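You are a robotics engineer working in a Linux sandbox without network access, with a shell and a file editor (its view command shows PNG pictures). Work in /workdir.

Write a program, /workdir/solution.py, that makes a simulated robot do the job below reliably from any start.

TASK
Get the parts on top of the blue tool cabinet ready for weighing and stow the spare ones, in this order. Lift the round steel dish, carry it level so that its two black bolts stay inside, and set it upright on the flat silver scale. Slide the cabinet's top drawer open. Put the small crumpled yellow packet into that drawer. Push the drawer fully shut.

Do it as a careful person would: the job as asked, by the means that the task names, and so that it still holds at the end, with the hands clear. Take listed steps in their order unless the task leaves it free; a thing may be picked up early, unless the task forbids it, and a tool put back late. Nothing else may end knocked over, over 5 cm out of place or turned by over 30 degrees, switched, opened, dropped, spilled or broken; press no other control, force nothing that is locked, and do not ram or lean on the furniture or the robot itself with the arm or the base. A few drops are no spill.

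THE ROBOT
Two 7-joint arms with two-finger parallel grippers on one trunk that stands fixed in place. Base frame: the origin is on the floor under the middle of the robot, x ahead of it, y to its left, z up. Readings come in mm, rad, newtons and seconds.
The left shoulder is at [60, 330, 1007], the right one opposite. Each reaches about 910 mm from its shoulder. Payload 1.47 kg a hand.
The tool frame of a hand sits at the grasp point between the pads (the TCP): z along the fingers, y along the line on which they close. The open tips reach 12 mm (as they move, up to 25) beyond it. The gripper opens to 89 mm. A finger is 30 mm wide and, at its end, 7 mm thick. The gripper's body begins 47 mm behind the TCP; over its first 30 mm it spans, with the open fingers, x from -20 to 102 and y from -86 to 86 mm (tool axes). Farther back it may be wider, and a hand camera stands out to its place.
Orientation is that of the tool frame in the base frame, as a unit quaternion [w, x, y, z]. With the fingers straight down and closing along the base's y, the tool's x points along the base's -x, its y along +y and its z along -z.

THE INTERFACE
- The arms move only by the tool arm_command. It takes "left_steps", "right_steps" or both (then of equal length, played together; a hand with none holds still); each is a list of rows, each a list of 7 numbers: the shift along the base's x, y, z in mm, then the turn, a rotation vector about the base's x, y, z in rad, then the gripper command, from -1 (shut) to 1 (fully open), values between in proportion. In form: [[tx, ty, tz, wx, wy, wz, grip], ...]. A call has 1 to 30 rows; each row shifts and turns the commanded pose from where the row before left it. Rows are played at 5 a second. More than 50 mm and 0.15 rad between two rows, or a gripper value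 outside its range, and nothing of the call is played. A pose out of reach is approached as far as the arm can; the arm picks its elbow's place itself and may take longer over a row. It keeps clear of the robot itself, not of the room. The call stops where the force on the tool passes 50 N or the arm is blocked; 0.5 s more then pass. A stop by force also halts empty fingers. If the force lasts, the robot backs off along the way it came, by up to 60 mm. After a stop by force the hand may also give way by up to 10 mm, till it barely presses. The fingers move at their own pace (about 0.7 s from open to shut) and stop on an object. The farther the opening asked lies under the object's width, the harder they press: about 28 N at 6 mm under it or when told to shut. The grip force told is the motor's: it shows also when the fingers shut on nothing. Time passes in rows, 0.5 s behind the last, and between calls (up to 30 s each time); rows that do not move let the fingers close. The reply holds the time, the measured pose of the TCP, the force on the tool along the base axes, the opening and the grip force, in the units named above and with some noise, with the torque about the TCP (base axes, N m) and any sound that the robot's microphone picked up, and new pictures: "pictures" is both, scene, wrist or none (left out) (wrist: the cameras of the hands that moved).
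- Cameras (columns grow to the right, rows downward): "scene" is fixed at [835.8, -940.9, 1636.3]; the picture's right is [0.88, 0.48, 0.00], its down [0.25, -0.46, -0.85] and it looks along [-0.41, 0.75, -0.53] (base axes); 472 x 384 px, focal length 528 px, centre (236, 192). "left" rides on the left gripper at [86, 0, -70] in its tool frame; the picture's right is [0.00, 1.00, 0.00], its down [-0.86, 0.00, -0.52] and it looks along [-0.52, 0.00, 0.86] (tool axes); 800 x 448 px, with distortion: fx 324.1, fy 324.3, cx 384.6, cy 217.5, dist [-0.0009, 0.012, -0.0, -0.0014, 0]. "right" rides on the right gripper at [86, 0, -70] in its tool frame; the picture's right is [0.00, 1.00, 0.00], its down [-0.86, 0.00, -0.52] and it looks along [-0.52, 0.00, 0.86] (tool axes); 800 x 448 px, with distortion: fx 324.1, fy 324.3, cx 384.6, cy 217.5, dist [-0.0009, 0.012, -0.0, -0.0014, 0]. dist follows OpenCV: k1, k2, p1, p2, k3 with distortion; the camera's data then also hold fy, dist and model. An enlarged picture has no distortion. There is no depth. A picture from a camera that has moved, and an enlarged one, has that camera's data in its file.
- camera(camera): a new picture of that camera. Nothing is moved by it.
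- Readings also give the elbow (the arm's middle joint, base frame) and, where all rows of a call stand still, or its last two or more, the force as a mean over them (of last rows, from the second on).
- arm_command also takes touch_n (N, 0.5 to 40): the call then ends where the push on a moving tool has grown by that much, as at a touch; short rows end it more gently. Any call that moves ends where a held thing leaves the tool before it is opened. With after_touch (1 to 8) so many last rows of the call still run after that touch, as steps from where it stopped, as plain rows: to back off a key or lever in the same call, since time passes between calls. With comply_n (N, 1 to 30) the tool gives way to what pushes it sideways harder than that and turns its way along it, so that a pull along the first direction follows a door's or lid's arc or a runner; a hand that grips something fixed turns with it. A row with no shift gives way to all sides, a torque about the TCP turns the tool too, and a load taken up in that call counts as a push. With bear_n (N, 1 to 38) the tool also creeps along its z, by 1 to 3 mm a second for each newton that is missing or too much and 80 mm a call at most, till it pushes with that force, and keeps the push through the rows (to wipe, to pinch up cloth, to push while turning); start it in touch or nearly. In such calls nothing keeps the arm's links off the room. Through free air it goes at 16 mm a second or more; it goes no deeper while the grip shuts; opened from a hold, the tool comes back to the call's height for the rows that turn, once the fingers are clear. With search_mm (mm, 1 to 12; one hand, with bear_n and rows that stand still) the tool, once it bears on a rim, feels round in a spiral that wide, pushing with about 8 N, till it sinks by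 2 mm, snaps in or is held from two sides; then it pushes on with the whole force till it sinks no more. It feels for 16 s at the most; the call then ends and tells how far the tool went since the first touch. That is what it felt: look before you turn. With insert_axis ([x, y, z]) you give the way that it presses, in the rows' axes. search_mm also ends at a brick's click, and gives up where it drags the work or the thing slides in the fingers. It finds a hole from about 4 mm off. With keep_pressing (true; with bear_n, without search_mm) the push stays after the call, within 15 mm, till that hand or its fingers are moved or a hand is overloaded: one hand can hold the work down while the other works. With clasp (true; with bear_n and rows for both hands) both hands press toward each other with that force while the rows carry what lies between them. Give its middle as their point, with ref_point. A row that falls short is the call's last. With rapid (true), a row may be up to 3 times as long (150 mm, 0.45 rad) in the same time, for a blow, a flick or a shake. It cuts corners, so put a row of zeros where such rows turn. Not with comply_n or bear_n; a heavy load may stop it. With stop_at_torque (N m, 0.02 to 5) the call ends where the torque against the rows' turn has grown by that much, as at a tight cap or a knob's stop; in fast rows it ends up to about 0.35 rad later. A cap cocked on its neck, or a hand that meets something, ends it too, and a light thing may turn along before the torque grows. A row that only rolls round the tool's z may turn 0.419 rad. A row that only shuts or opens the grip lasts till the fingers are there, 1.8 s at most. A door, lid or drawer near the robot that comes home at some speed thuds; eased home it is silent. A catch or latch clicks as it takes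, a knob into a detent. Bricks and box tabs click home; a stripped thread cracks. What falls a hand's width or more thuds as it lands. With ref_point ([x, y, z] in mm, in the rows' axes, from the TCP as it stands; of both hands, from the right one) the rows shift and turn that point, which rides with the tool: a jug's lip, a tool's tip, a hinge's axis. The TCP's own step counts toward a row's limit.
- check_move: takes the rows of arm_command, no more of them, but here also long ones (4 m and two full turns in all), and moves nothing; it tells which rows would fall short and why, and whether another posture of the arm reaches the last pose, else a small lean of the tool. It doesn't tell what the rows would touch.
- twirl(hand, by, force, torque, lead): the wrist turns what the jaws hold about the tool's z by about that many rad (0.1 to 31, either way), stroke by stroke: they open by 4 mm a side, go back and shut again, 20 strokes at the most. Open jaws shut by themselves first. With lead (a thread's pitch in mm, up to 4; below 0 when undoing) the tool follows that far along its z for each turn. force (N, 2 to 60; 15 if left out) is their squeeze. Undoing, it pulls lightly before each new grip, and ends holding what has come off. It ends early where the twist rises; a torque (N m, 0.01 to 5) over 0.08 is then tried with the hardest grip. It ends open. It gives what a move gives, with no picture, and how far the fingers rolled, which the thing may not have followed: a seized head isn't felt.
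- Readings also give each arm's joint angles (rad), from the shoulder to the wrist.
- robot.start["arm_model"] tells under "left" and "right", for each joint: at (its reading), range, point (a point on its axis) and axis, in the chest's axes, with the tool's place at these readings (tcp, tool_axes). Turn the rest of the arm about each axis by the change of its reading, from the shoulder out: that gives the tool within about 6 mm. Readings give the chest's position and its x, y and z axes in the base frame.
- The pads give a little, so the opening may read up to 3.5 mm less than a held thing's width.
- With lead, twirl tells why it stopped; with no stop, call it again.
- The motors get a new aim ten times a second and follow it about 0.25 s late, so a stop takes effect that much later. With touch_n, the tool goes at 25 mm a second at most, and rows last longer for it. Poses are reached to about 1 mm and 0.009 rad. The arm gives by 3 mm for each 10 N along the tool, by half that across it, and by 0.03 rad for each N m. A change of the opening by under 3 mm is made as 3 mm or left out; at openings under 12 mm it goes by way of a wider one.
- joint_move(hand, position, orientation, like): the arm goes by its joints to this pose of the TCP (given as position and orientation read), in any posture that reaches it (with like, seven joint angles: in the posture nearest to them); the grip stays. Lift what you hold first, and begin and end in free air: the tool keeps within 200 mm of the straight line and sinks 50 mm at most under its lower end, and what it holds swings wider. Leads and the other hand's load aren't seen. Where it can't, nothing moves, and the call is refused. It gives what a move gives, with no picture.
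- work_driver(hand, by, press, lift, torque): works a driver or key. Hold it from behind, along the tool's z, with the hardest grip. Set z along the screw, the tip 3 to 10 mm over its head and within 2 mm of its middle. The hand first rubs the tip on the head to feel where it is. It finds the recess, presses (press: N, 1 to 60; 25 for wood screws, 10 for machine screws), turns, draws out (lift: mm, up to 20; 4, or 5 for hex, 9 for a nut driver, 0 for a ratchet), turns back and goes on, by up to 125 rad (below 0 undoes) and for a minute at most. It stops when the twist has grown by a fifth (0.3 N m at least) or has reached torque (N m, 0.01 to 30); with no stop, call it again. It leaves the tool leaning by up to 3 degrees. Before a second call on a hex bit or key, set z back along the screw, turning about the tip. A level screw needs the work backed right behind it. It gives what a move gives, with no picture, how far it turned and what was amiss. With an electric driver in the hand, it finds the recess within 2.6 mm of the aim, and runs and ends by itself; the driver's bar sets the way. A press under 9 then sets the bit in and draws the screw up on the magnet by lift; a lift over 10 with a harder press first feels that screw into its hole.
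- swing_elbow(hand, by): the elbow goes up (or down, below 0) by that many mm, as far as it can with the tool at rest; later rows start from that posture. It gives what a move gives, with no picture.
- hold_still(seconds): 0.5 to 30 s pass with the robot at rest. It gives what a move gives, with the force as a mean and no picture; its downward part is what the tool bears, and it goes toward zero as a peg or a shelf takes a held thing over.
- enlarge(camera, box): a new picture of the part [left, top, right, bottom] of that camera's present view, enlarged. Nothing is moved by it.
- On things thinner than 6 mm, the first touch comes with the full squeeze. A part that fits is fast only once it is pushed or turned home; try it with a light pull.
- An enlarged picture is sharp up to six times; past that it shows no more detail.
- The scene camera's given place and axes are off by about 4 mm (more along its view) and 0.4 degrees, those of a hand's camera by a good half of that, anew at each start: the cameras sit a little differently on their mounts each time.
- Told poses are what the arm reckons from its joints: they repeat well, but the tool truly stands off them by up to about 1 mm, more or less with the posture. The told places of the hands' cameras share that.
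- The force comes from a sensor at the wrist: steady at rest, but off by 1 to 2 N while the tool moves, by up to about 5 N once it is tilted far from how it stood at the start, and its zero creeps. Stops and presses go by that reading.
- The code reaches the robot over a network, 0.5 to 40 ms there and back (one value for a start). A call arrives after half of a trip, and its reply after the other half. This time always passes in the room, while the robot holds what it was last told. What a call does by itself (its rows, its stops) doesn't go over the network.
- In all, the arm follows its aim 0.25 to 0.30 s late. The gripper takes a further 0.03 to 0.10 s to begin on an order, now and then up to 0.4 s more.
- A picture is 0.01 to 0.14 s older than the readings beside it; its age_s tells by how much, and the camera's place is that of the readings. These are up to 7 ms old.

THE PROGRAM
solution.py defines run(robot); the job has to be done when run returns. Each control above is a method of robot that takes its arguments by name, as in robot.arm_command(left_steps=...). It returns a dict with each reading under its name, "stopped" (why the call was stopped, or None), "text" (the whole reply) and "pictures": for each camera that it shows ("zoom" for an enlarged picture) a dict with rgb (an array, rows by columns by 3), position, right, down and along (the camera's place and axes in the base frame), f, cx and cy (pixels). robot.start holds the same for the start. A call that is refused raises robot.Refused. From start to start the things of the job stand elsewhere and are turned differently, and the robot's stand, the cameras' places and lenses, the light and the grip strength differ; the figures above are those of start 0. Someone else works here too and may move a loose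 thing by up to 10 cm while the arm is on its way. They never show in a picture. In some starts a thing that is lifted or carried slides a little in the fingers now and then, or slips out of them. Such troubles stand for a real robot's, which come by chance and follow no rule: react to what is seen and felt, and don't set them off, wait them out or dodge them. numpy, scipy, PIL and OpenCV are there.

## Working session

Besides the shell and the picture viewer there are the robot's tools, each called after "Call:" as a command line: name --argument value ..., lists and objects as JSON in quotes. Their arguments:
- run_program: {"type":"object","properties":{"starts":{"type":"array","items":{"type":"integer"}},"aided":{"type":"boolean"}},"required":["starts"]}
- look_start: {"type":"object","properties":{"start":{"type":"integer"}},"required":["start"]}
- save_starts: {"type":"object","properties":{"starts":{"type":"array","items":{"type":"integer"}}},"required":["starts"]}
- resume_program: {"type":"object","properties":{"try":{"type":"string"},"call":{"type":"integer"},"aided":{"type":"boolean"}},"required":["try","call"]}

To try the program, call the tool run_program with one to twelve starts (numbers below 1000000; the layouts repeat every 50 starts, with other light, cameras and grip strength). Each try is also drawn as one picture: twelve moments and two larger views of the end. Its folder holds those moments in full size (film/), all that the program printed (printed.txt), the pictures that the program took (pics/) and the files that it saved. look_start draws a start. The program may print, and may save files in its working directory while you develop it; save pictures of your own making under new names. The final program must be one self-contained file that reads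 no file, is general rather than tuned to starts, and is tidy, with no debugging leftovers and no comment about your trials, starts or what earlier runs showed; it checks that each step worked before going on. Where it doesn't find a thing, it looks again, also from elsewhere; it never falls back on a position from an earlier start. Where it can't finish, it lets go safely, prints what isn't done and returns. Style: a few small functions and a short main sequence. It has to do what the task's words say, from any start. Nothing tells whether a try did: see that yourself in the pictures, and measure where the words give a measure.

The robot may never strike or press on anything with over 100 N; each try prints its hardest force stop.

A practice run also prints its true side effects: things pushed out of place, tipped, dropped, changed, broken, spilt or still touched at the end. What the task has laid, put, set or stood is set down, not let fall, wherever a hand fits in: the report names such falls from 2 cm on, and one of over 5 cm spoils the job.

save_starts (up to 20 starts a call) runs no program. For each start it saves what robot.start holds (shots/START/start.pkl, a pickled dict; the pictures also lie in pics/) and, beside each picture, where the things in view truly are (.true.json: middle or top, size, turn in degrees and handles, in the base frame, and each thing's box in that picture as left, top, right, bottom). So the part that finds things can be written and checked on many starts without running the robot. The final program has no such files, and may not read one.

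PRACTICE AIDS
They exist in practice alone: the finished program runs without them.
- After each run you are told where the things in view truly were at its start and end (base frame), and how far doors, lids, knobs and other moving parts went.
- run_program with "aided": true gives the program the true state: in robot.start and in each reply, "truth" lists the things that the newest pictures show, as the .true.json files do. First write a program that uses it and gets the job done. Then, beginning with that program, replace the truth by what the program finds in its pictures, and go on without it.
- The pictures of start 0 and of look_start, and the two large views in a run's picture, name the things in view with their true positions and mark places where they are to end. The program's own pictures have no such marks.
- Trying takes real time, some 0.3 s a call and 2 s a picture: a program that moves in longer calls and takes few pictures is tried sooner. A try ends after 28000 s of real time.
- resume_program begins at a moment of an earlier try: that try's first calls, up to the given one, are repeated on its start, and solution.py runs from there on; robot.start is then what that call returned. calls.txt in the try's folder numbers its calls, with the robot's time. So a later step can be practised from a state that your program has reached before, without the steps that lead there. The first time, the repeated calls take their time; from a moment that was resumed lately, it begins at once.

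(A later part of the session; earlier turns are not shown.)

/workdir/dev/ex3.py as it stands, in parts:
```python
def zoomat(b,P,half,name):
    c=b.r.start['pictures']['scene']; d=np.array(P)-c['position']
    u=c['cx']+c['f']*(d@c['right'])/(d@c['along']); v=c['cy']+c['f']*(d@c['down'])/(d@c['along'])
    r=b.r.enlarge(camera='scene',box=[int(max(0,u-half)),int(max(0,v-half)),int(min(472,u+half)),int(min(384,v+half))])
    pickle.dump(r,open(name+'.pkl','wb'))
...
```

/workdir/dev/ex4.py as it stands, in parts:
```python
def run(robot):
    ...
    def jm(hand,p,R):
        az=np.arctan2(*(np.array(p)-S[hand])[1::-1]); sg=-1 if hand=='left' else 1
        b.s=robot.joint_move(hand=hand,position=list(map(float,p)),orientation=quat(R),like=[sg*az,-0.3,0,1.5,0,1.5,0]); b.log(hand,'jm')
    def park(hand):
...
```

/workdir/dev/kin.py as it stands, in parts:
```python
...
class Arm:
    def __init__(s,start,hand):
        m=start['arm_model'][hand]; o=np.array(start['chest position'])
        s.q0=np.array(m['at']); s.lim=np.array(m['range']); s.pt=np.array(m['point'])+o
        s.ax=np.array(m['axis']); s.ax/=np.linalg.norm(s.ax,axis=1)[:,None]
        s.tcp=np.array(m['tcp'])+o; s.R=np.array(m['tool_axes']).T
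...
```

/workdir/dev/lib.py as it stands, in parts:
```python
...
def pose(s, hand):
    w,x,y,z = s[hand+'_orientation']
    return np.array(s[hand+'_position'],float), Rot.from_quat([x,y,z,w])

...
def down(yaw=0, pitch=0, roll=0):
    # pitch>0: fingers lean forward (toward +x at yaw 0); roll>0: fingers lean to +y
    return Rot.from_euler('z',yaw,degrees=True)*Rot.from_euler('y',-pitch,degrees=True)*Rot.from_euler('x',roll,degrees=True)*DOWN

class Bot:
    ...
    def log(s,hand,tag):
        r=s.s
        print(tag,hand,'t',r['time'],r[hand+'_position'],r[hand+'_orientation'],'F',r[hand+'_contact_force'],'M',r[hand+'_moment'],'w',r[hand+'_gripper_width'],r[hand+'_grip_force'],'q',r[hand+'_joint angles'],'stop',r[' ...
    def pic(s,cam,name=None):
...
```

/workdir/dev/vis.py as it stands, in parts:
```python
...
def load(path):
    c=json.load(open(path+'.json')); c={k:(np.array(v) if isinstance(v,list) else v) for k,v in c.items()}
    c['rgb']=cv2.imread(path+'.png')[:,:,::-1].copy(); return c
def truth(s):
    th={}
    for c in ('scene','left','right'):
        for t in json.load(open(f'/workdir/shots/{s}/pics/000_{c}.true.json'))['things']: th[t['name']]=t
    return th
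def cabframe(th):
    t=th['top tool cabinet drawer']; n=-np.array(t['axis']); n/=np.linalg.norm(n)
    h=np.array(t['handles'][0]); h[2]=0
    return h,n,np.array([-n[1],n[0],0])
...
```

View /tmp/a.png

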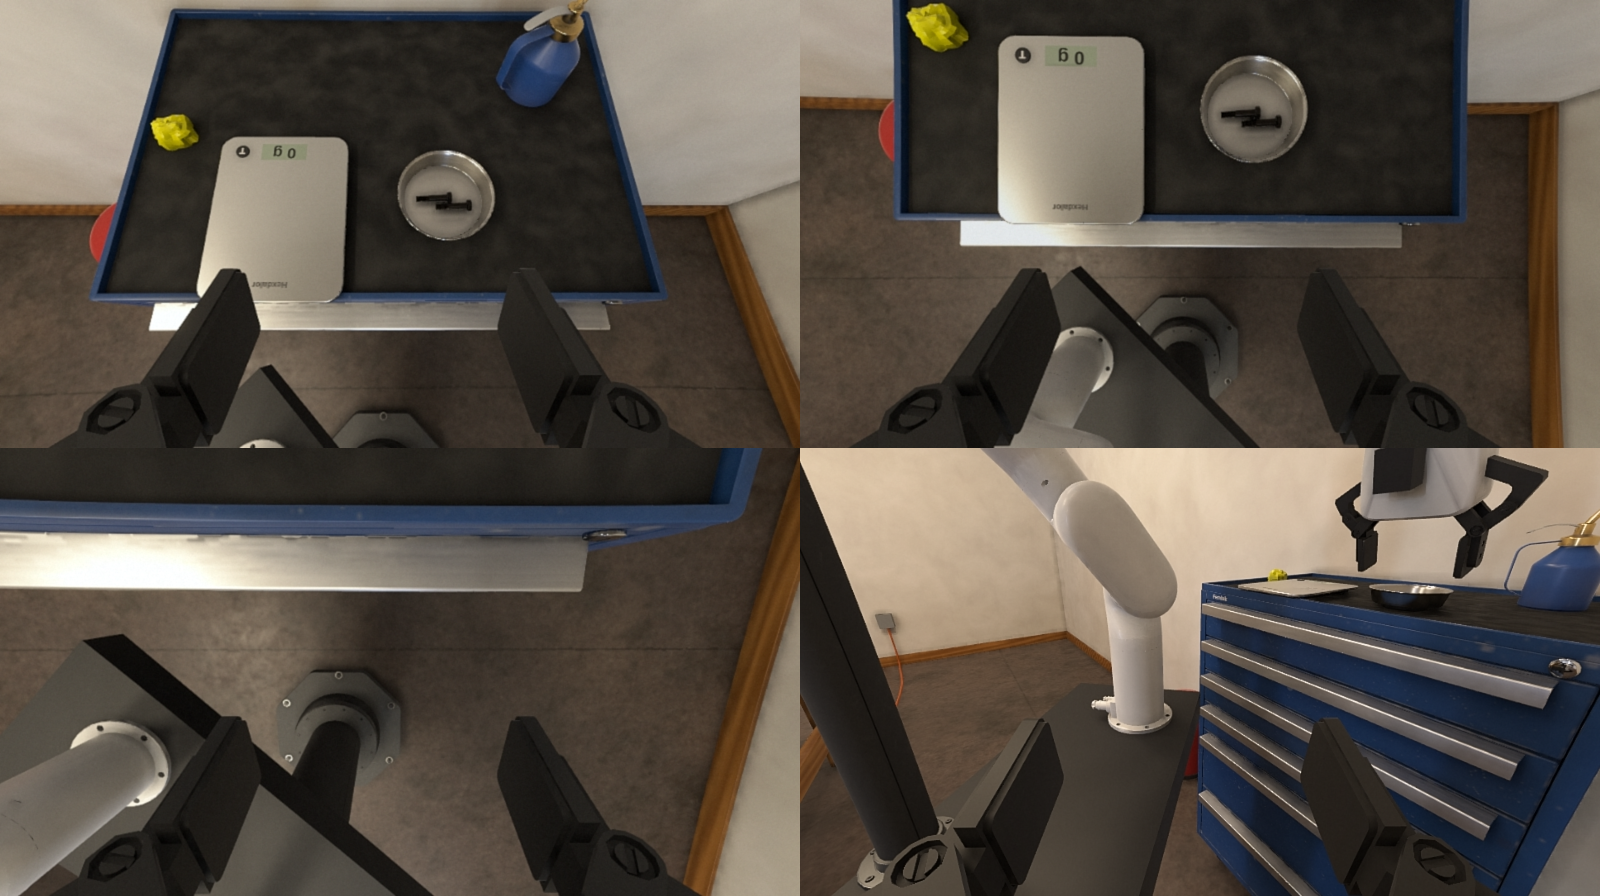

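View /tmp/b.png

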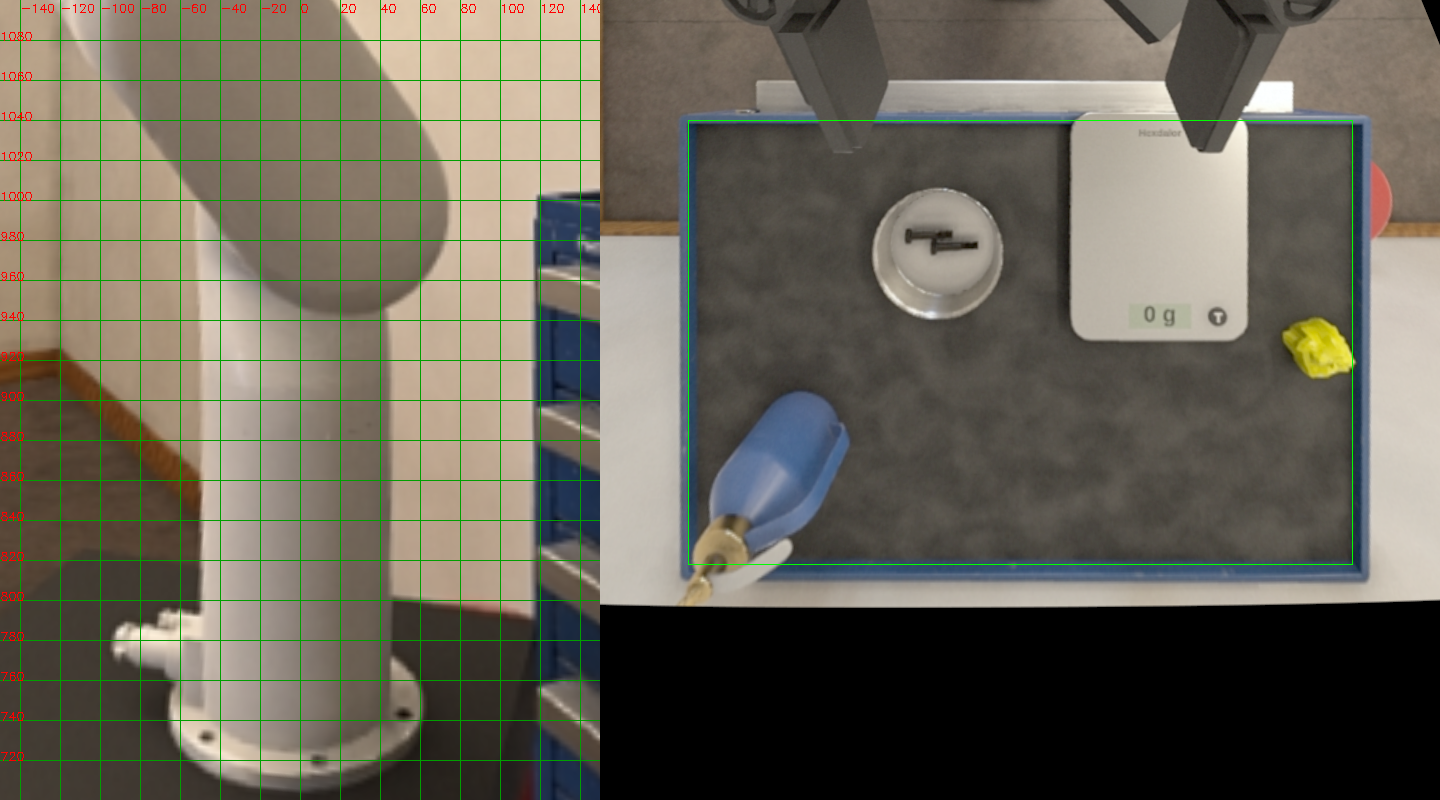

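```bash
cd /workdir; cat > dev/main.py <<'E'
"""Set the steel dish on the scale, then stow the yellow packet in the cabinet's top drawer.

Lengths are in mm and angles in degrees. Places on the cabinet are given as (u, v): u runs from
the face of the shut drawer's pull into the cabinet, v from its middle to the left.
"""
from collections import namedtuple
from itertools import product

import cv2
import numpy as np
from scipy.spatial.transform import Rotation

# The things. An outline is a rounded box: (half length, half width, corner radius).
MAT, MAT_U, MAT_Z, RIM_Z = (222, 332, 0), 265, 960, 972
SCALE, SCALE_Z, PAN_U, BUTTON = (110, 85, 18), 978, -18, (86, 55)
DISH, DISH_HEIGHT, DISH_FLOOR, DISH_FLARE = (59, 59, 59), 34, 11, 19.5
PACKET_RADIUS, PACKET_HALF_HEIGHT = 23, 19
PULL_Z, PULL_DEPTH = 916, 33
DRAWER, DRAWER_WALL, DRAWER_FLOOR_Z, DRAWER_TOP_Z = (225, 290, 0), 18, 852, 931
WIDE_OPEN, OPEN_ENOUGH = 300, 150

# The robot.
FULL_OPENING, TIP, HALF_FINGER = 89, 25, 15
WRIST_BEHIND, WRIST_ASIDE, WRIST_REACH, COLUMN_CLEARANCE = 247, 76, (230, 630), 66
UP = np.array([0.0, 0.0, 1.0])

Tray = namedtuple("Tray", "place outline top wall floor")


class Mishap(Exception):
    """A step did not go as planned."""


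# ---------------------------------------------------------------- geometry

class Place:
    """A spot and a heading on the floor plan."""

    def __init__(self, spot, yaw=0.0):
        c, s = np.cos(np.radians(yaw)), np.sin(np.radians(yaw))
        self.origin, self.yaw = np.array([spot[0], spot[1], 0.0]), yaw
        self.ahead, self.left = np.array([c, s, 0.0]), np.array([-s, c, 0.0])

    def point(self, u, v, z):
        u, v, z = (np.asarray(a, float)[..., None] for a in (u, v, z))
        return self.origin + u * self.ahead + v * self.left + z * UP

    def local(self, points):
        return (points - self.origin) @ self.ahead, (points - self.origin) @ self.left

    def outside(self, outline, points):
        """Signed distance of points from an outline that lies here."""
        u, v = self.local(points)
        a, b = np.abs(u) - outline[0] + outline[2], np.abs(v) - outline[1] + outline[2]
        return np.hypot(np.maximum(a, 0), np.maximum(b, 0)) + np.minimum(np.maximum(a, b), 0) - outline[2]

    def grid(self, half, step, z):
        ticks = np.arange(-int(half / step), int(half / step) + 1) * step
        return self.point(ticks[:, None], ticks[None, :], z)


def gap(a, b):
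    """Level distance between two points."""
    return np.hypot(a[0] - b[0], a[1] - b[1])


def bearing(a, b):
    return np.degrees(np.arctan2(b[1] - a[1], b[0] - a[0]))


def aim(yaw, pitch=0, spin=0, roll=0):
    """Fingers down with the camera toward yaw; spun about them, then leant to the left and ahead."""
    lean = Rotation.from_euler("ZYX", [yaw, -pitch, roll], degrees=True)
    return lean * Rotation.from_euler("ZX", [spin, 180], degrees=True)


def surface(trays, points, margin):
    """Height of what lies under the points, with all things widened by the margin."""
    height = np.zeros(points.shape[:-1])
    for tray in trays:
        distance = tray.place.outside(tray.outline, points)
        level = np.where(distance < -tray.wall - margin, tray.floor, tray.top)
        height = np.maximum(height, np.where(distance < margin, level, 0))
    return height


def gripper_points(opening):
    """Corners of the fingers, links, body, camera and wrist in the tool frame."""
    pad = opening / 2
    corners = [(x, y, z) for x in (-16, 0, 16) for y in (pad, pad + 7) for z in (TIP, 5, -14)]
    corners += [(x, y, z) for x in (-9, 9) for y, z in ((pad + 13, 17), (pad + 18, -20), (pad + 48, -45))]
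    corners += [(x, y, -47) for x in (-22, 28) for y in (0, 25, 51)]
    corners += [(-57, 17, -80), (-57, 17, -118), (95, 12, -64), (108, 12, -82)]
    corners += [(x, y, z) for x in (-42, 42) for y in (0, 42) for z in (-150, -200, -250)]
    return np.vstack([corners, np.multiply(corners, (1, -1, 1))])


def rise_needed(trays, position, rotation, opening):
    """By how much the gripper has to be raised to come in along its fingers without a touch."""
    corners = gripper_points(opening)
    points = position + rotation.apply(np.vstack([corners - back * UP for back in (0, 20, 40, 60)]))
    return max(0.0, (surface(trays, points, 5) + 3 - points[:, 2]).max())


# ---------------------------------------------------------------- seeing

def project(picture, points):
    """Pixels at which the points appear; far off the picture for those out of view."""
    rays = points - picture["position"]
    depth = np.maximum(rays @ picture["along"], 1e-3)
    x, y = (np.clip(rays @ picture[axis] / depth, -2, 2) for axis in ("right", "down"))
    k1, k2, p1, p2, k3 = picture.get("dist", np.zeros(5))
    r = x * x + y * y
    gain = 1 + r * (k1 + r * (k2 + r * k3))
    column = picture["f"] * (x * gain + 2 * p1 * x * y + p2 * (r + 2 * x * x))
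    row = picture.get("fy", picture["f"]) * (y * gain + p1 * (r + 2 * y * y) + 2 * p2 * x * y)
    return np.stack([picture["cx"] + column, picture["cy"] + row], -1).astype(np.float32) - 0.5


def sample(picture, points):
    """Colours at an even grid of points; NaN outside the picture."""
    spacing = np.linalg.norm(points[0, 1] - points[0, 0])
    pixel = np.linalg.norm(points.mean((0, 1)) - picture["position"]) / picture["f"]
    image = cv2.GaussianBlur(picture["rgb"].astype(np.float32), (0, 0), max(0.5, 0.5 * spacing / pixel))
    return cv2.remap(image, project(picture, points), None, cv2.INTER_LINEAR, borderValue=(np.nan,) * 3)


def edge_field(picture, points):
    """Direction of rising brightness as complex numbers, of length near 1 at a clear edge."""
    along, across = np.gradient(np.log(sample(picture, points)[..., 2] + 15))
    slope = np.nan_to_num(along + 1j * across)
    return slope / np.hypot(np.abs(slope), 0.06)


def find_outline(pictures, outline, z, inside, guess, spread, swing, steps):
    """Fit a level outline that is "dark", "bright" or "either" inside, from coarse to fine.

    Returns its place and the share of it that the pictures' edges bear out.
    """
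    size = np.hypot(*outline[:2])
    power, sign = {"dark": (1, 1), "bright": (1, -1), "either": (2, 1)}[inside]
    for step in steps:
        spots = Place(guess.origin).grid(spread, step, 0)
        patch = Place((0, 0)).grid(size + 3 * step, step, 0)
        area = Place(guess.origin).grid((len(spots) // 2 + len(patch) // 2 + 0.5) * step, step, z)
        field = np.mean([edge_field(picture, area) ** power for picture in pictures], 0)
        turn, fits = np.degrees(step / size), []
        for yaw in guess.yaw + turn * np.arange(-int(swing / turn), int(swing / turn) + 1):
            distance = Place((0, 0), yaw).outside(outline, patch)
            along, across = np.gradient(distance, step)
            weight = np.exp(-(distance / step) ** 2)
            model = sign * (along + 1j * across) ** power * weight / weight.sum()
            pair = (np.dstack([a.real, a.imag]).astype(np.float32) for a in (field, model))
            _, score, _, (column, row) = cv2.minMaxLoc(cv2.matchTemplate(*pair, cv2.TM_CCORR))
            fits.append((score, Place(spots[row, column], yaw)))
        score, guess = max(fits, key=lambda fit: fit[0])
        spread, swing = 3 * step, min(swing, 3 * turn)
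    return guess, score


def find_mat(pictures, guess, spread, swing, steps):
    """The cabinet's place, from the dark mat inside the rim of its top."""
    middle = Place(guess.point(MAT_U, 0, 0), guess.yaw)
    mat, score = find_outline(pictures, MAT, MAT_Z, "dark", middle, spread, swing, steps)
    return Place(mat.point(-MAT_U, 0, 0), mat.yaw), score


def find_scale(picture, guess, spread):
    """The scale's place, heading toward the end with the dark button, or None."""
    scale, score = find_outline([picture], SCALE, SCALE_Z, "bright", guess, spread, 90, (4, 1.5))
    ends = [Place(scale.origin, scale.yaw + turn) for turn in (0, 180)]
    shades = [sample(picture, Place(end.point(*BUTTON, 0)).grid(10, 2, SCALE_Z)).mean() for end in ends]
    return ends[int(shades[1] < 0.8 * shades[0])] if score > 0.4 else None


def find_dish(picture, near, spread, levels):
    """The middle of the dish's foot, which stands at one of the given heights, or None."""
    steps = (3, 1) if spread > 30 else (1,)
    fits = [(*find_outline([picture], DISH, z + DISH_HEIGHT, "either", Place(near), spread, 0, steps), z)
            for z in levels]
    place, score, z = max(fits, key=lambda fit: fit[1])
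    return place.point(0, 0, z) if score > 0.25 else None


def find_bolts(picture, dish):
    """Points, 1 mm apart, at which something black lies on the floor of the dish."""
    points = Place(dish).grid(46, 1, dish[2] + DISH_FLOOR + 6)
    shade = sample(picture, points).mean(-1)
    floor = Place(dish).outside((46, 46, 46), points) < 0
    return points[floor & (shade < 0.4 * np.nanpercentile(shade[floor], 70))]


def yellow_blob(picture, points):
    """Middle and area of the largest yellow patch on a grid of points."""
    red, green, blue = np.moveaxis(sample(picture, points), -1, 0)
    yellow = (green > 0.76 * red) & (red > 0.76 * green) & (blue < 0.45 * green) & (green > 30)
    _, labels = cv2.connectedComponents(yellow.astype(np.uint8))
    counts = np.bincount(labels.ravel(), minlength=2)[1:]
    if not counts.any():
        return None, 0
    spacing = np.linalg.norm(points[0, 1] - points[0, 0])
    return points[labels == 1 + counts.argmax()].mean(0), counts.max() * spacing ** 2


def find_packet(picture, near, spread, trays):
    """The middle of the packet, where the line of sight to it first meets a surface, or None."""
    seen, area = yellow_blob(picture, Place(near).grid(spread, 2, near[2]))
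    if area < 0.3 * np.pi * PACKET_RADIUS ** 2:
        return None
    ray = seen - picture["position"]
    heights = np.arange(SCALE_Z + DISH_HEIGHT, DRAWER_FLOOR_Z - 1, -1.0) + PACKET_HALF_HEIGHT
    points = seen + np.outer(heights - seen[2], ray / ray[2])
    floors = [tray._replace(top=tray.floor) for tray in trays]
    resting = heights - PACKET_HALF_HEIGHT <= surface(floors, points, 0)
    return points[resting.argmax()] if resting.any() else None


def find_drawer(picture, cabinet):
    """How far the top drawer stands out, from where its blue front begins behind the pull, or None."""
    u = np.arange(-370.0, 70.0)
    red, _, blue = np.moveaxis(sample(picture, cabinet.point(u[:, None], np.arange(-120.0, 121.0), 928)), -1, 0)
    painted = (blue > 1.5 * red + 8).mean(1) > 0.4
    strip = np.convolve(painted, np.ones(5), "valid") == 5
    return PULL_DEPTH - u[strip.argmax()] if strip.any() else None


# ---------------------------------------------------------------- moving

class Arm:
    def __init__(self, robot, hand):
        self.robot, self.hand, self.side = robot, hand, 1 if hand == "left" else -1
        self.shoulder = np.add(robot.start["chest position"], robot.start["arm_model"][hand]["point"][0])
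        self.grip, self.parked = 1.0, False
        self.read(robot.start)

    def read(self, reply):
        self.position = np.array(reply[self.hand + "_position"])
        self.rotation = Rotation.from_quat(np.roll(reply[self.hand + "_orientation"], -1))
        self.width = reply[self.hand + "_gripper_width"]
        self.stopped = reply["stopped"]

    def look(self):
        return self.robot.camera(camera=self.hand)["pictures"][self.hand]

    def reaches(self, position, rotation):
        """Whether the wrist is neither too near the shoulder nor too far from it in this pose."""
        x, y, z = rotation.inv().apply(position - self.shoulder)
        return WRIST_REACH[0] < np.hypot(z - WRIST_BEHIND, np.hypot(x, y) - WRIST_ASIDE) < WRIST_REACH[1]

    def can_follow(self, poses):
        """Whether the arm can go straight from pose to pose without meeting the robot."""
        path = [(self.position, self.rotation), *poses]
        rows = [self.row(b[0] - a[0], (b[1] * a[1].inv()).as_rotvec()) for a, b in zip(path, path[1:])]
        return "fall short" not in self.robot.check_move(**{self.hand + "_steps": rows})["text"]

    def row(self, shift, turn):
        return [float(value) for value in (*shift, *turn, self.grip)]

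    def shift(self, shift, turn=(0, 0, 0), speed=200, touch=None):
        """Shift and turn evenly, at most until the push has grown by touch newtons."""
        count = int(max(np.linalg.norm(shift) / (speed / 5), np.linalg.norm(turn) / 0.1)) + 1
        rows = [self.row(np.divide(shift, count), np.divide(turn, count))] * count
        guard = {"touch_n": touch} if touch else {}
        for first in range(0, count, 30):
            self.read(self.robot.arm_command(**{self.hand + "_steps": rows[first:first + 30]}, **guard))
            if self.stopped:
                return

    def go(self, position, rotation=None, speed=200, touch=None):
        """Move straight to a pose, and make sure of having got there."""
        rotation = self.rotation if rotation is None else rotation
        self.shift(position - self.position, (rotation * self.rotation.inv()).as_rotvec(), speed, touch)
        if np.linalg.norm(position - self.position) > 6 or (rotation * self.rotation.inv()).magnitude() > 0.08:
            raise Mishap(f"the {self.hand} hand did not arrive ({self.stopped or 'out of reach'})")

    def open_to(self, width):
        self.grip = 2 * width / FULL_OPENING - 1
        self.shift(np.zeros(3))

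    def back_off(self, distance):
        self.shift(-distance * self.rotation.apply(UP), speed=100)

    def swing_to(self, position, rotation):
        """Go through free air to a pose, in a plain posture with every joint far from its limits."""
        like = [float(-self.side * np.radians(bearing(self.shoulder, position))), -0.3, 0, 1.5, 0, 1.5, 0]
        self.read(self.robot.joint_move(hand=self.hand, position=position.tolist(), like=like,
                                        orientation=np.roll(rotation.as_quat(), 1).tolist()))
        self.parked = False
        if self.stopped:
            raise Mishap(f"the {self.hand} arm was stopped ({self.stopped})")

    def rise(self):
        """Lift the hand clear of all that is on the cabinet, drawing it in where the arm is stretched."""
        if self.position[2] < 1120:
            inward = max(0, gap(self.position, self.shoulder) - 600) / 2
            toward = Place(self.position, bearing(self.position, self.shoulder))
            self.shift(toward.point(inward, 0, 1140) - self.position)

    def park(self):
        if not self.parked:
            self.rise()
            outward = Place(self.shoulder, 60 * self.side)
            self.swing_to(outward.point(330, 0, 1220), aim(outward.yaw))
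            self.parked = True

    def set_down(self, drop, opening):
        """Lower what is held until it touches, at most by drop, then open and back off."""
        self.shift(-drop * UP, speed=20, touch=2.5)
        self.open_to(opening)
        self.back_off(65)

    def let_go(self):
        """End whatever the hand was doing without dropping or dragging anything."""
        holding = self.grip == -1 and self.width > 2
        upright = self.rotation.apply(UP)[2] < -0.3
        if holding:
            self.set_down(180 if upright else 0, min(self.width + 20, FULL_OPENING))
        elif self.position[2] < 1050:
            self.back_off(45)
        self.rise()


# ---------------------------------------------------------------- the job

class Job:
    """The two arms and what is known of the cabinet and the things on it."""

    def __init__(self, robot):
        self.robot = robot
        self.arms = [Arm(robot, hand) for hand in ("left", "right")]
        self.arm = self.arms[0]
        self.cabinet = self.scale = self.dish = self.bolts = self.packet = None
        self.drawer = 0.0

    def nearest(self, point):
        return min(self.arms, key=lambda arm: gap(arm.shoulder, point))

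    def use(self, arm):
        """Make this the working arm; the other one keeps out of its way."""
        for other in self.arms:
            if other is not arm:
                other.park()
        self.arm = arm
        arm.rise()
        return arm

    def ready(self, arm):
        """Bring an arm to a raised pose in front of the cabinet, from which all its moves begin."""
        toward = Place(arm.shoulder, bearing(arm.shoulder, self.cabinet.origin))
        self.use(arm).swing_to(toward.point(380, 0, 1200), aim(toward.yaw, 15))
        return arm

    def view(self, v=0, pitch=50):
        """A picture from high above the cabinet's front."""
        arm = self.use(self.nearest(self.cabinet.origin))
        arm.swing_to(self.cabinet.point(-50, v, 1300), aim(self.cabinet.yaw, pitch))
        if arm.grip < 1:
            arm.open_to(FULL_OPENING)
        return arm.look()

    def trays(self, dish=True):
        """The top, the drawer, the scale and the dish, each as a floor inside a wall."""
        top = Place(self.cabinet.point(MAT_U, 0, 0), self.cabinet.yaw)
        drawer = Place(self.cabinet.point(PULL_DEPTH + DRAWER[0] - self.drawer, 0, 0), self.cabinet.yaw)
        trays = [Tray(top, (MAT[0] + 9, MAT[1] + 8, 0), RIM_Z, 8, MAT_Z),
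                 Tray(drawer, DRAWER, DRAWER_TOP_Z, DRAWER_WALL, DRAWER_FLOOR_Z),
                 Tray(self.scale, SCALE, SCALE_Z, 0, SCALE_Z)]
        if dish:
            trays.append(Tray(Place(self.dish), DISH, self.dish[2] + DISH_HEIGHT, 12, self.dish[2] + DISH_FLOOR))
        return trays

    def pan(self):
        return self.scale.point(PAN_U, 0, SCALE_Z)

    def drawer_room(self):
        """How far the drawer may come out before its pull nears an arm's column."""
        return min(WIDE_OPEN, *(-self.cabinet.local(arm.shoulder)[0] - COLUMN_CLEARANCE for arm in self.arms))

    def drawer_lane(self, arm):
        """The v at which this arm, pointing down, works easily along the drawer's whole travel."""
        v = self.cabinet.local(arm.shoulder)[1]
        return float(np.clip(v - np.sign(v) * 340, -170, 170))


def find_cabinet(job):
    """Place the cabinet roughly by all cameras, then closely from above."""
    pictures = list(job.robot.start["pictures"].values())
    for _ in range(3):
        job.cabinet, _ = find_mat(pictures, Place((380, 0)), 700, 75, (10,))
        picture = job.view()
        job.cabinet, score = find_mat([picture], job.cabinet, 150, 10, (5, 1.5))
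        if score > 0.4:
            return
        pictures = [picture, job.robot.camera(camera="scene")["pictures"]["scene"]]
    raise Mishap("the cabinet was not found")


def survey(job, with_packet=False):
    """Find the scale, the dish with its bolts and, if asked, the packet; look from elsewhere if need be."""
    middle = Place(job.cabinet.point(MAT_U, 0, 0), job.cabinet.yaw)
    for v, pitch in ((0, 50), (0, 31), (130, 45), (-130, 45)):
        picture = job.view(v, pitch)
        job.scale = find_scale(picture, middle, 320)
        job.dish = find_dish(picture, middle.origin, 320, (MAT_Z, SCALE_Z))
        if job.scale is None or job.dish is None:
            continue
        job.bolts = find_bolts(picture, job.dish)
        if not with_packet:
            return
        job.packet = find_packet(picture, job.cabinet.point(100, 0, MAT_Z), 430, job.trays())
        if job.packet is not None:
            return
    raise Mishap("the scale, the dish or the packet is not to be seen")


def measure_drawer(job):
    for v in (0, 100, -100):
        travel = find_drawer(job.view(v, 31), job.cabinet)
        if travel is not None:
            job.drawer = travel
            return travel
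    raise Mishap("the drawer's front is not to be seen")


def rim_grips(job):
    """Ways to pinch the dish's wall along its flare, most upright first: (arm, TCP from the dish, rotation)."""
    arms = sorted(job.arms, key=lambda arm: gap(arm.shoulder, job.dish) + gap(arm.shoulder, job.pan()))
    for roll, arm, turn in product((0, 20, 35, 50), arms, (0, -20, -40, -60, -80, 20)):
        inward = Place((0, 0), bearing(arm.shoulder, job.dish) + turn)
        rotation = aim(inward.yaw, DISH_FLARE, 90, roll)
        beyond = (10 - HALF_FINGER * np.sin(np.radians(roll))) / np.cos(np.radians(roll))
        offset = inward.point(-53.3, 0, DISH_FLOOR + 13.5) - (TIP - beyond) * rotation.apply(UP)
        u, v = inward.local(job.bolts - job.dish)
        if (np.count_nonzero((u < -28) & (np.abs(v) < 19)) < 15
                and rise_needed(job.trays(dish=False), job.dish + offset, rotation, 24) < 3
                and all(arm.reaches(spot + offset + 35 * UP, rotation) for spot in (job.dish, job.pan()))):
            yield arm, offset, rotation


def weigh_dish(job):
    """Pinch the dish's wall, carry it low and level to the scale's pan and set it down."""
    arm, offset, rotation = next(rim_grips(job), (None,) * 3)
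    if arm is None:
        raise Mishap("no hand can carry the dish to the scale")
    job.ready(arm).open_to(24)
    dish = job.dish
    for back, speed, touch, leeway in ((60, 200, None, 15), (0, 25, 4, 6)):
        arm.go(dish + offset - back * rotation.apply(UP), rotation, speed, touch)
        seen = find_dish(arm.look(), dish, 25, [dish[2]])
        if seen is None or gap(seen, dish) > leeway:
            raise Mishap("the dish is no longer where it was")
        if back:
            dish = seen
            arm.go(dish + offset - 35 * rotation.apply(UP), rotation)
    arm.open_to(0)
    if not 2 < arm.width < 12:
        raise Mishap("the fingers missed the dish's wall")
    arm.shift((SCALE_Z + 15 - dish[2]) * UP, speed=40)
    arm.go(job.pan() + offset + 15 * UP, speed=60)
    if arm.width < 2:
        raise Mishap("the dish slipped out")
    arm.set_down(18, 24)


def dish_is_weighed(job):
    survey(job)
    return job.dish[2] == SCALE_Z and gap(job.dish, job.pan()) < 18


def pull_drawer(job):
    """Pinch the pull from the front, one finger above and one below, and draw it out."""
    cabinet = job.cabinet
    arm = job.ready(max(job.arms, key=lambda arm: gap(arm.shoulder, cabinet.origin)))
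    between = np.mean([cabinet.local(each.shoulder)[1] for each in job.arms])
    rotation = aim(cabinet.yaw - 15 * arm.side, 90, -90 * arm.side)
    slanted = aim(cabinet.yaw - 15 * arm.side, 45, -90 * arm.side)
    goal = min(job.drawer_room(), 165)
    for aside in (40, 0, 80, -40, -80, -120):
        v = np.clip(between - aside * arm.side, -200, 200)
        way_in = [(cabinet.point(-job.drawer - 80, v, 1080), slanted),
                  (cabinet.point(-job.drawer - 65, v, PULL_Z), rotation)]
        way_out = [(cabinet.point(-goal - 50, v, PULL_Z), rotation), (cabinet.point(-goal - 50, v, 1140), slanted)]
        if arm.can_follow(way_in + way_out):
            break
    else:
        raise Mishap("no hand can reach the drawer's pull")
    arm.open_to(45)
    for pose in way_in:
        arm.go(*pose)
    arm.go(cabinet.point(-job.drawer - 15, v, PULL_Z), speed=100)
    arm.shift(35 * cabinet.ahead, speed=15, touch=4)
    print("touch", cabinet.local(arm.position), arm.position)
    arm.shift(-5 * cabinet.ahead)
    arm.open_to(0)
    if not 18 < arm.width < 30:
        raise Mishap("the fingers missed the drawer's pull")
    arm.shift(-15 * cabinet.ahead, speed=20)
    arm.shift(-(goal - job.drawer - 15) * cabinet.ahead, speed=60)
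    if arm.width < 18:
        raise Mishap("the fingers slid off the drawer's pull")
    arm.open_to(45)
    for pose in way_out:
        arm.go(*pose)


def widen_drawer(job):
    """Hook the shut fingers behind the drawer's front from above and draw it on."""
    cabinet, arm = job.cabinet, job.ready(job.nearest(job.packet))
    v, hooked = job.drawer_lane(arm), PULL_DEPTH + DRAWER_WALL + HALF_FINGER
    arm.open_to(0)
    arm.go(cabinet.point(hooked + 20 - job.drawer, v, 1000), aim(cabinet.yaw))
    arm.go(cabinet.point(hooked + 20 - job.drawer, v, DRAWER_TOP_Z), touch=4)
    arm.go(cabinet.point(hooked - job.drawer_room(), v, DRAWER_TOP_Z), touch=15)
    arm.shift(15 * cabinet.ahead)


def open_drawer(job):
    (pull_drawer if job.drawer < 100 else widen_drawer)(job)


def drawer_is_open(job):
    return measure_drawer(job) > max(job.drawer_room() - 30, OPEN_ENOUGH - 10)


def packet_grip(job, arm):
    """The pose that gets the fingers deepest round the packet without touching anything: (TCP, rotation)."""
    trays, toward, grips = job.trays(), bearing(arm.shoulder, job.packet), []
    for pitch, turn, spin in product((0, 15, 30, 45, 60), (0, -20, 20, -40, 40), range(-75, 76, 15)):
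        rotation = aim(toward + turn, pitch, spin)
        position = job.packet - 12 * rotation.apply(UP)
        if abs(turn + spin) <= 100 and arm.reaches(position + 35 * UP, rotation):
            rise = rise_needed(trays, position, rotation, 72)
            grips.append((rise + 0.1 * pitch + 0.02 * (abs(turn) + abs(spin)), position + rise * UP, rotation))
    if not grips:
        raise Mishap("the packet is out of reach")
    return min(grips, key=lambda grip: grip[0])[1:]


def low_route(job, arm, goal):
    """Two waypoints to the open drawer round the dish, and the height of what they lead over."""
    cabinet, routes = job.cabinet, []
    for v in range(-240, 241, 20):
        turns = [cabinet.point(u, v, 0) for u in (cabinet.local(arm.position)[0], -10)]
        path = [arm.position * (1, 1, 0), *turns, goal * (1, 1, 0)]
        legs = [np.linspace(a, b, 25) for a, b in zip(path, path[1:])]
        height = surface(job.trays(), np.vstack(legs), 48).max()
        if arm.reaches(turns[0] + (height + 45) * UP, arm.rotation):
            routes.append((20 * height + sum(gap(leg[0], leg[-1]) for leg in legs), turns, height))
    if not routes:
        raise Mishap("there is no way from the packet to the drawer")
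    return min(routes, key=lambda route: route[0])[1:]


def stow_packet(job):
    """Pick the packet up and set it down on the drawer's floor, just behind its front."""
    cabinet, arm = job.cabinet, job.ready(job.nearest(job.packet))
    position, rotation = packet_grip(job, arm)
    arm.open_to(72)
    arm.go(position - 70 * rotation.apply(UP), rotation)
    seen = find_packet(arm.look(), job.packet, 90, job.trays())
    if seen is None or gap(seen, job.packet) > 15:
        raise Mishap("the packet is no longer where it was")
    position += seen - job.packet
    arm.go(position - 45 * rotation.apply(UP), rotation)
    arm.go(position, rotation, touch=3)
    arm.open_to(0)
    if not 25 < arm.width < 64:
        raise Mishap("the fingers missed the packet")
    hang = position[2] - seen[2] + PACKET_RADIUS
    spot = cabinet.point(PULL_DEPTH + DRAWER_WALL + 48 - job.drawer, job.drawer_lane(arm), 0)
    turns, height = low_route(job, arm, spot)
    level, lowering = (height + hang + 10) * UP, aim(cabinet.yaw, 18)
    for point, rotation in ((position * (1, 1, 0) + level, None), (turns[0] + level, None),
                            (turns[1] + level, lowering), (spot + level, lowering),
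                            (spot + (DRAWER_FLOOR_Z + hang + 20) * UP, lowering)):
        arm.go(point, rotation, speed=100)
        if arm.width < 25:
            raise Mishap("the packet slipped out")
    arm.shift(-32 * UP, speed=20, touch=2.5)
    arm.open_to(min(arm.width + 20, FULL_OPENING))
    arm.rise()


def packet_is_stowed(job):
    survey(job, with_packet=True)
    return job.packet[2] < DRAWER_TOP_Z


def shut_drawer(job):
    """Push on the pull with the shut fingertips, leaning in as the cabinet nears, and ease it home."""
    cabinet, arm = job.cabinet, job.ready(job.nearest(job.packet))
    v = job.drawer_lane(arm)

    def pushing(travel, height=PULL_Z - 3):
        rotation = aim(cabinet.yaw, np.interp(travel, (30, 330), (35, 0)))
        return cabinet.point(-travel, v, height) - rotation.apply((HALF_FINGER, 0, TIP)), rotation

    arm.open_to(0)
    arm.go(*pushing(job.drawer + 20, 980))
    arm.go(*pushing(job.drawer + 20), touch=4)
    if job.drawer > 30:
        arm.go(*pushing(30), touch=20)
    arm.shift(pushing(-15)[0] - arm.position, speed=15, touch=30)
    print("home", cabinet.local(arm.position + arm.rotation.apply((HALF_FINGER, 0, TIP))), arm.stopped)
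    arm.shift(-30 * cabinet.ahead, speed=100)


def drawer_is_shut(job):
    return measure_drawer(job) < 8


def carry_out(job, step, is_done, tries=6):
    """Do a step until a fresh look shows that it has worked."""
    for _ in range(tries):
        if is_done(job):
            return
        try:
            step(job)
        except Mishap as mishap:
            print(f"Trying again: {mishap}.")
            job.arm.let_go()
    if not is_done(job):
        raise Mishap(f"{tries} tries were not enough")


def run(robot):
    job = Job(robot)
    try:
        find_cabinet(job)
        carry_out(job, weigh_dish, dish_is_weighed)
        survey(job, with_packet=True)
        carry_out(job, open_drawer, drawer_is_open)
        carry_out(job, stow_packet, packet_is_stowed)
        carry_out(job, shut_drawer, drawer_is_shut)
    except (Mishap, robot.Refused) as mishap:
        print(f"Not done: {mishap}.")
        job.arm.let_go()
    for arm in job.arms:
        arm.park()
E
cat > dev/harness.py <<'E'


# ---- development harness: logs every call
_run = run
class _Proxy:
    def __init__(self, robot):
        self._r = robot; self.start = robot.start; self.Refused = robot.Refused; self.n = 0
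    def __getattr__(self, name):
        f = getattr(self._r, name)
        def call(**kw):
            import sys
            r = f(**kw); self.n += 1
            fr = sys._getframe(1); names = []
            while fr and fr.f_code.co_name != 'run':
                names.append(fr.f_code.co_name); fr = fr.f_back
            hand = kw.get('hand') or ('left' if 'left_steps' in kw else 'right' if 'right_steps' in kw else None)
            s = f"#{self.n} {'<'.join(names[:3])} "
            if hand and hand + '_position' in r:
                s += f"{hand[0]} t{r['time']} {r[hand+'_position']} F{r[hand+'_contact_force']} M{r[hand+'_moment']} w{r[hand+'_gripper_width']} q{[round(x,1) for x in r[hand+'_joint angles']]}"
                known = ('time', 'left_', 'right_', 'chest', hand + ' joints allow')
                extra = [l for l in r['text'].split('\n') if not l.startswith(known)]
                if extra: s += ' !! ' + ' | '.join(extra)[:200]
            elif name == 'check_move': s += r['text'][:200]
            if name == 'camera' and 'truth' in r:
                s += ' '.join(f"{t['name'][:11]}:{t.get('now', t.get('centre'))}{'/%d' % t['tilt'] if t.get('tilt') else ''}" for t in r['truth'] if t['name'] in ('steel parts dish', 'parts packet', 'bench scale', 'top tool cabinet drawer'))
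            print('  ', s)
            return r
        return call
def _wrap(name):
    f = globals()[name]
    def g(*a, **k):
        r = f(*a, **k)
        def show(x):
            if isinstance(x, Place): return f"Place({x.origin[:2].round(1)},{x.yaw:.2f})"
            if isinstance(x, tuple): return '(' + ', '.join(map(show, x)) + ')'
            if isinstance(x, np.ndarray): return str(x.round(1)) if x.size < 7 else f'n={len(x)}'
            if isinstance(x, Rotation): return 'z' + str(x.apply(UP).round(2)) + ' x' + str(x.apply((1, 0, 0)).round(2))
            if isinstance(x, float): return f'{x:.2f}'
            return str(x)
        print('     =', name, show(r))
        return r
    globals()[name] = g
for _n in ('find_outline', 'find_mat', 'find_scale', 'find_dish', 'find_bolts', 'find_packet', 'find_drawer', 'packet_grip'):
    if _n in globals(): _wrap(_n)
def run(robot):
    _run(_Proxy(robot))
E
cat > dev/t_coarse.py <<'E'
import sys,time; sys.path.insert(0,'/workdir/dev')
import main as M, vis, pickle, numpy as np, os
for s in sorted(int(x) for x in os.listdir('/workdir/shots')):
    d=pickle.load(open(f'/workdir/shots/{s}/start.pkl','rb')); o,n,m=vis.cabframe(vis.truth(s))
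    T=M.Place(o-2*n,np.degrees(np.arctan2(n[1],n[0])))
    t=time.time(); c,sc=M.find_mat(list(d['pictures'].values()),M.Place((380,0)),700,75,(10,))
    print(s,np.round(T.local(c.origin)),round(c.yaw-T.yaw,1),round(sc,2),round(time.time()-t,1))
E
python3 dev/t_coarse.py
```

```text
0 [ 6. 10.] 0.0 0.51 1.1
1 [ 6. 10.] 0.0 0.59 0.9
2 [-4.  0.] 0.0 0.54 1.0
3 [-4. 10.] 0.0 0.51 1.0
4 [-4. 10.] 0.0 0.42 1.0
5 [-4.  0.] 0.0 0.42 1.0
6 [  6. -10.] 0.0 0.67 1.1
7 [ 6. 10.] 0.0 0.59 1.0
8 [5. 6.] -0.5 0.4 1.0
9 [ 6. 10.] 0.0 0.48 1.0
10 [12. -6.] 0.5 0.45 1.0
11 [ 6. 10.] 0.0 0.54 1.1
12 [6. 0.] 0.0 0.54 1.0
13 [6. 0.] 0.0 0.37 1.0
14 [6. 0.] 0.0 0.64 1.0
15 [-4.  3.] 1.4 0.51 1.0
16 [6. 3.] 1.4 0.59 1.0
17 [ 6. -7.] 1.4 0.61 1.0
18 [6. 0.] 0.0 0.52 1.1
19 [ 6. 10.] 0.0 0.51 1.0
20 [ 6. 10.] 0.0 0.58 1.1
21 [6. 0.] 0.0 0.37 1.0
22 [-4. -7.] 1.4 0.42 1.0
23 [6. 0.] 0.0 0.62 1.0
24 [-4.  0.] 0.0 0.49 1.0
25 [6. 0.] 0.0 0.49 1.0
26 [ 6. -7.] 1.4 0.5 1.0
27 [-4. 10.] 0.0 0.49 1.0
28 [5. 7.] -0.5 0.47 1.0
29 [6. 0.] 0.0 0.59 1.0
30 [6. 0.] 0.0 0.54 1.0
31 [-4. 20.] 0.0 0.63 1.1
32 [6. 0.] 0.0 0.53 1.1
33 [6. 2.] 0.5 0.5 1.0
34 [ 6. 10.] 0.0 0.54 1.0
35 [16.  0.] 0.0 0.5 1.0
36 [-1. -5.] 0.5 0.42 1.0
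37 [ 6. 10.] 0.0 0.68 1.0
38 [ 6. 10.] 0.0 0.59 1.1
39 [-4.  3.] 1.4 0.39 1.0
```

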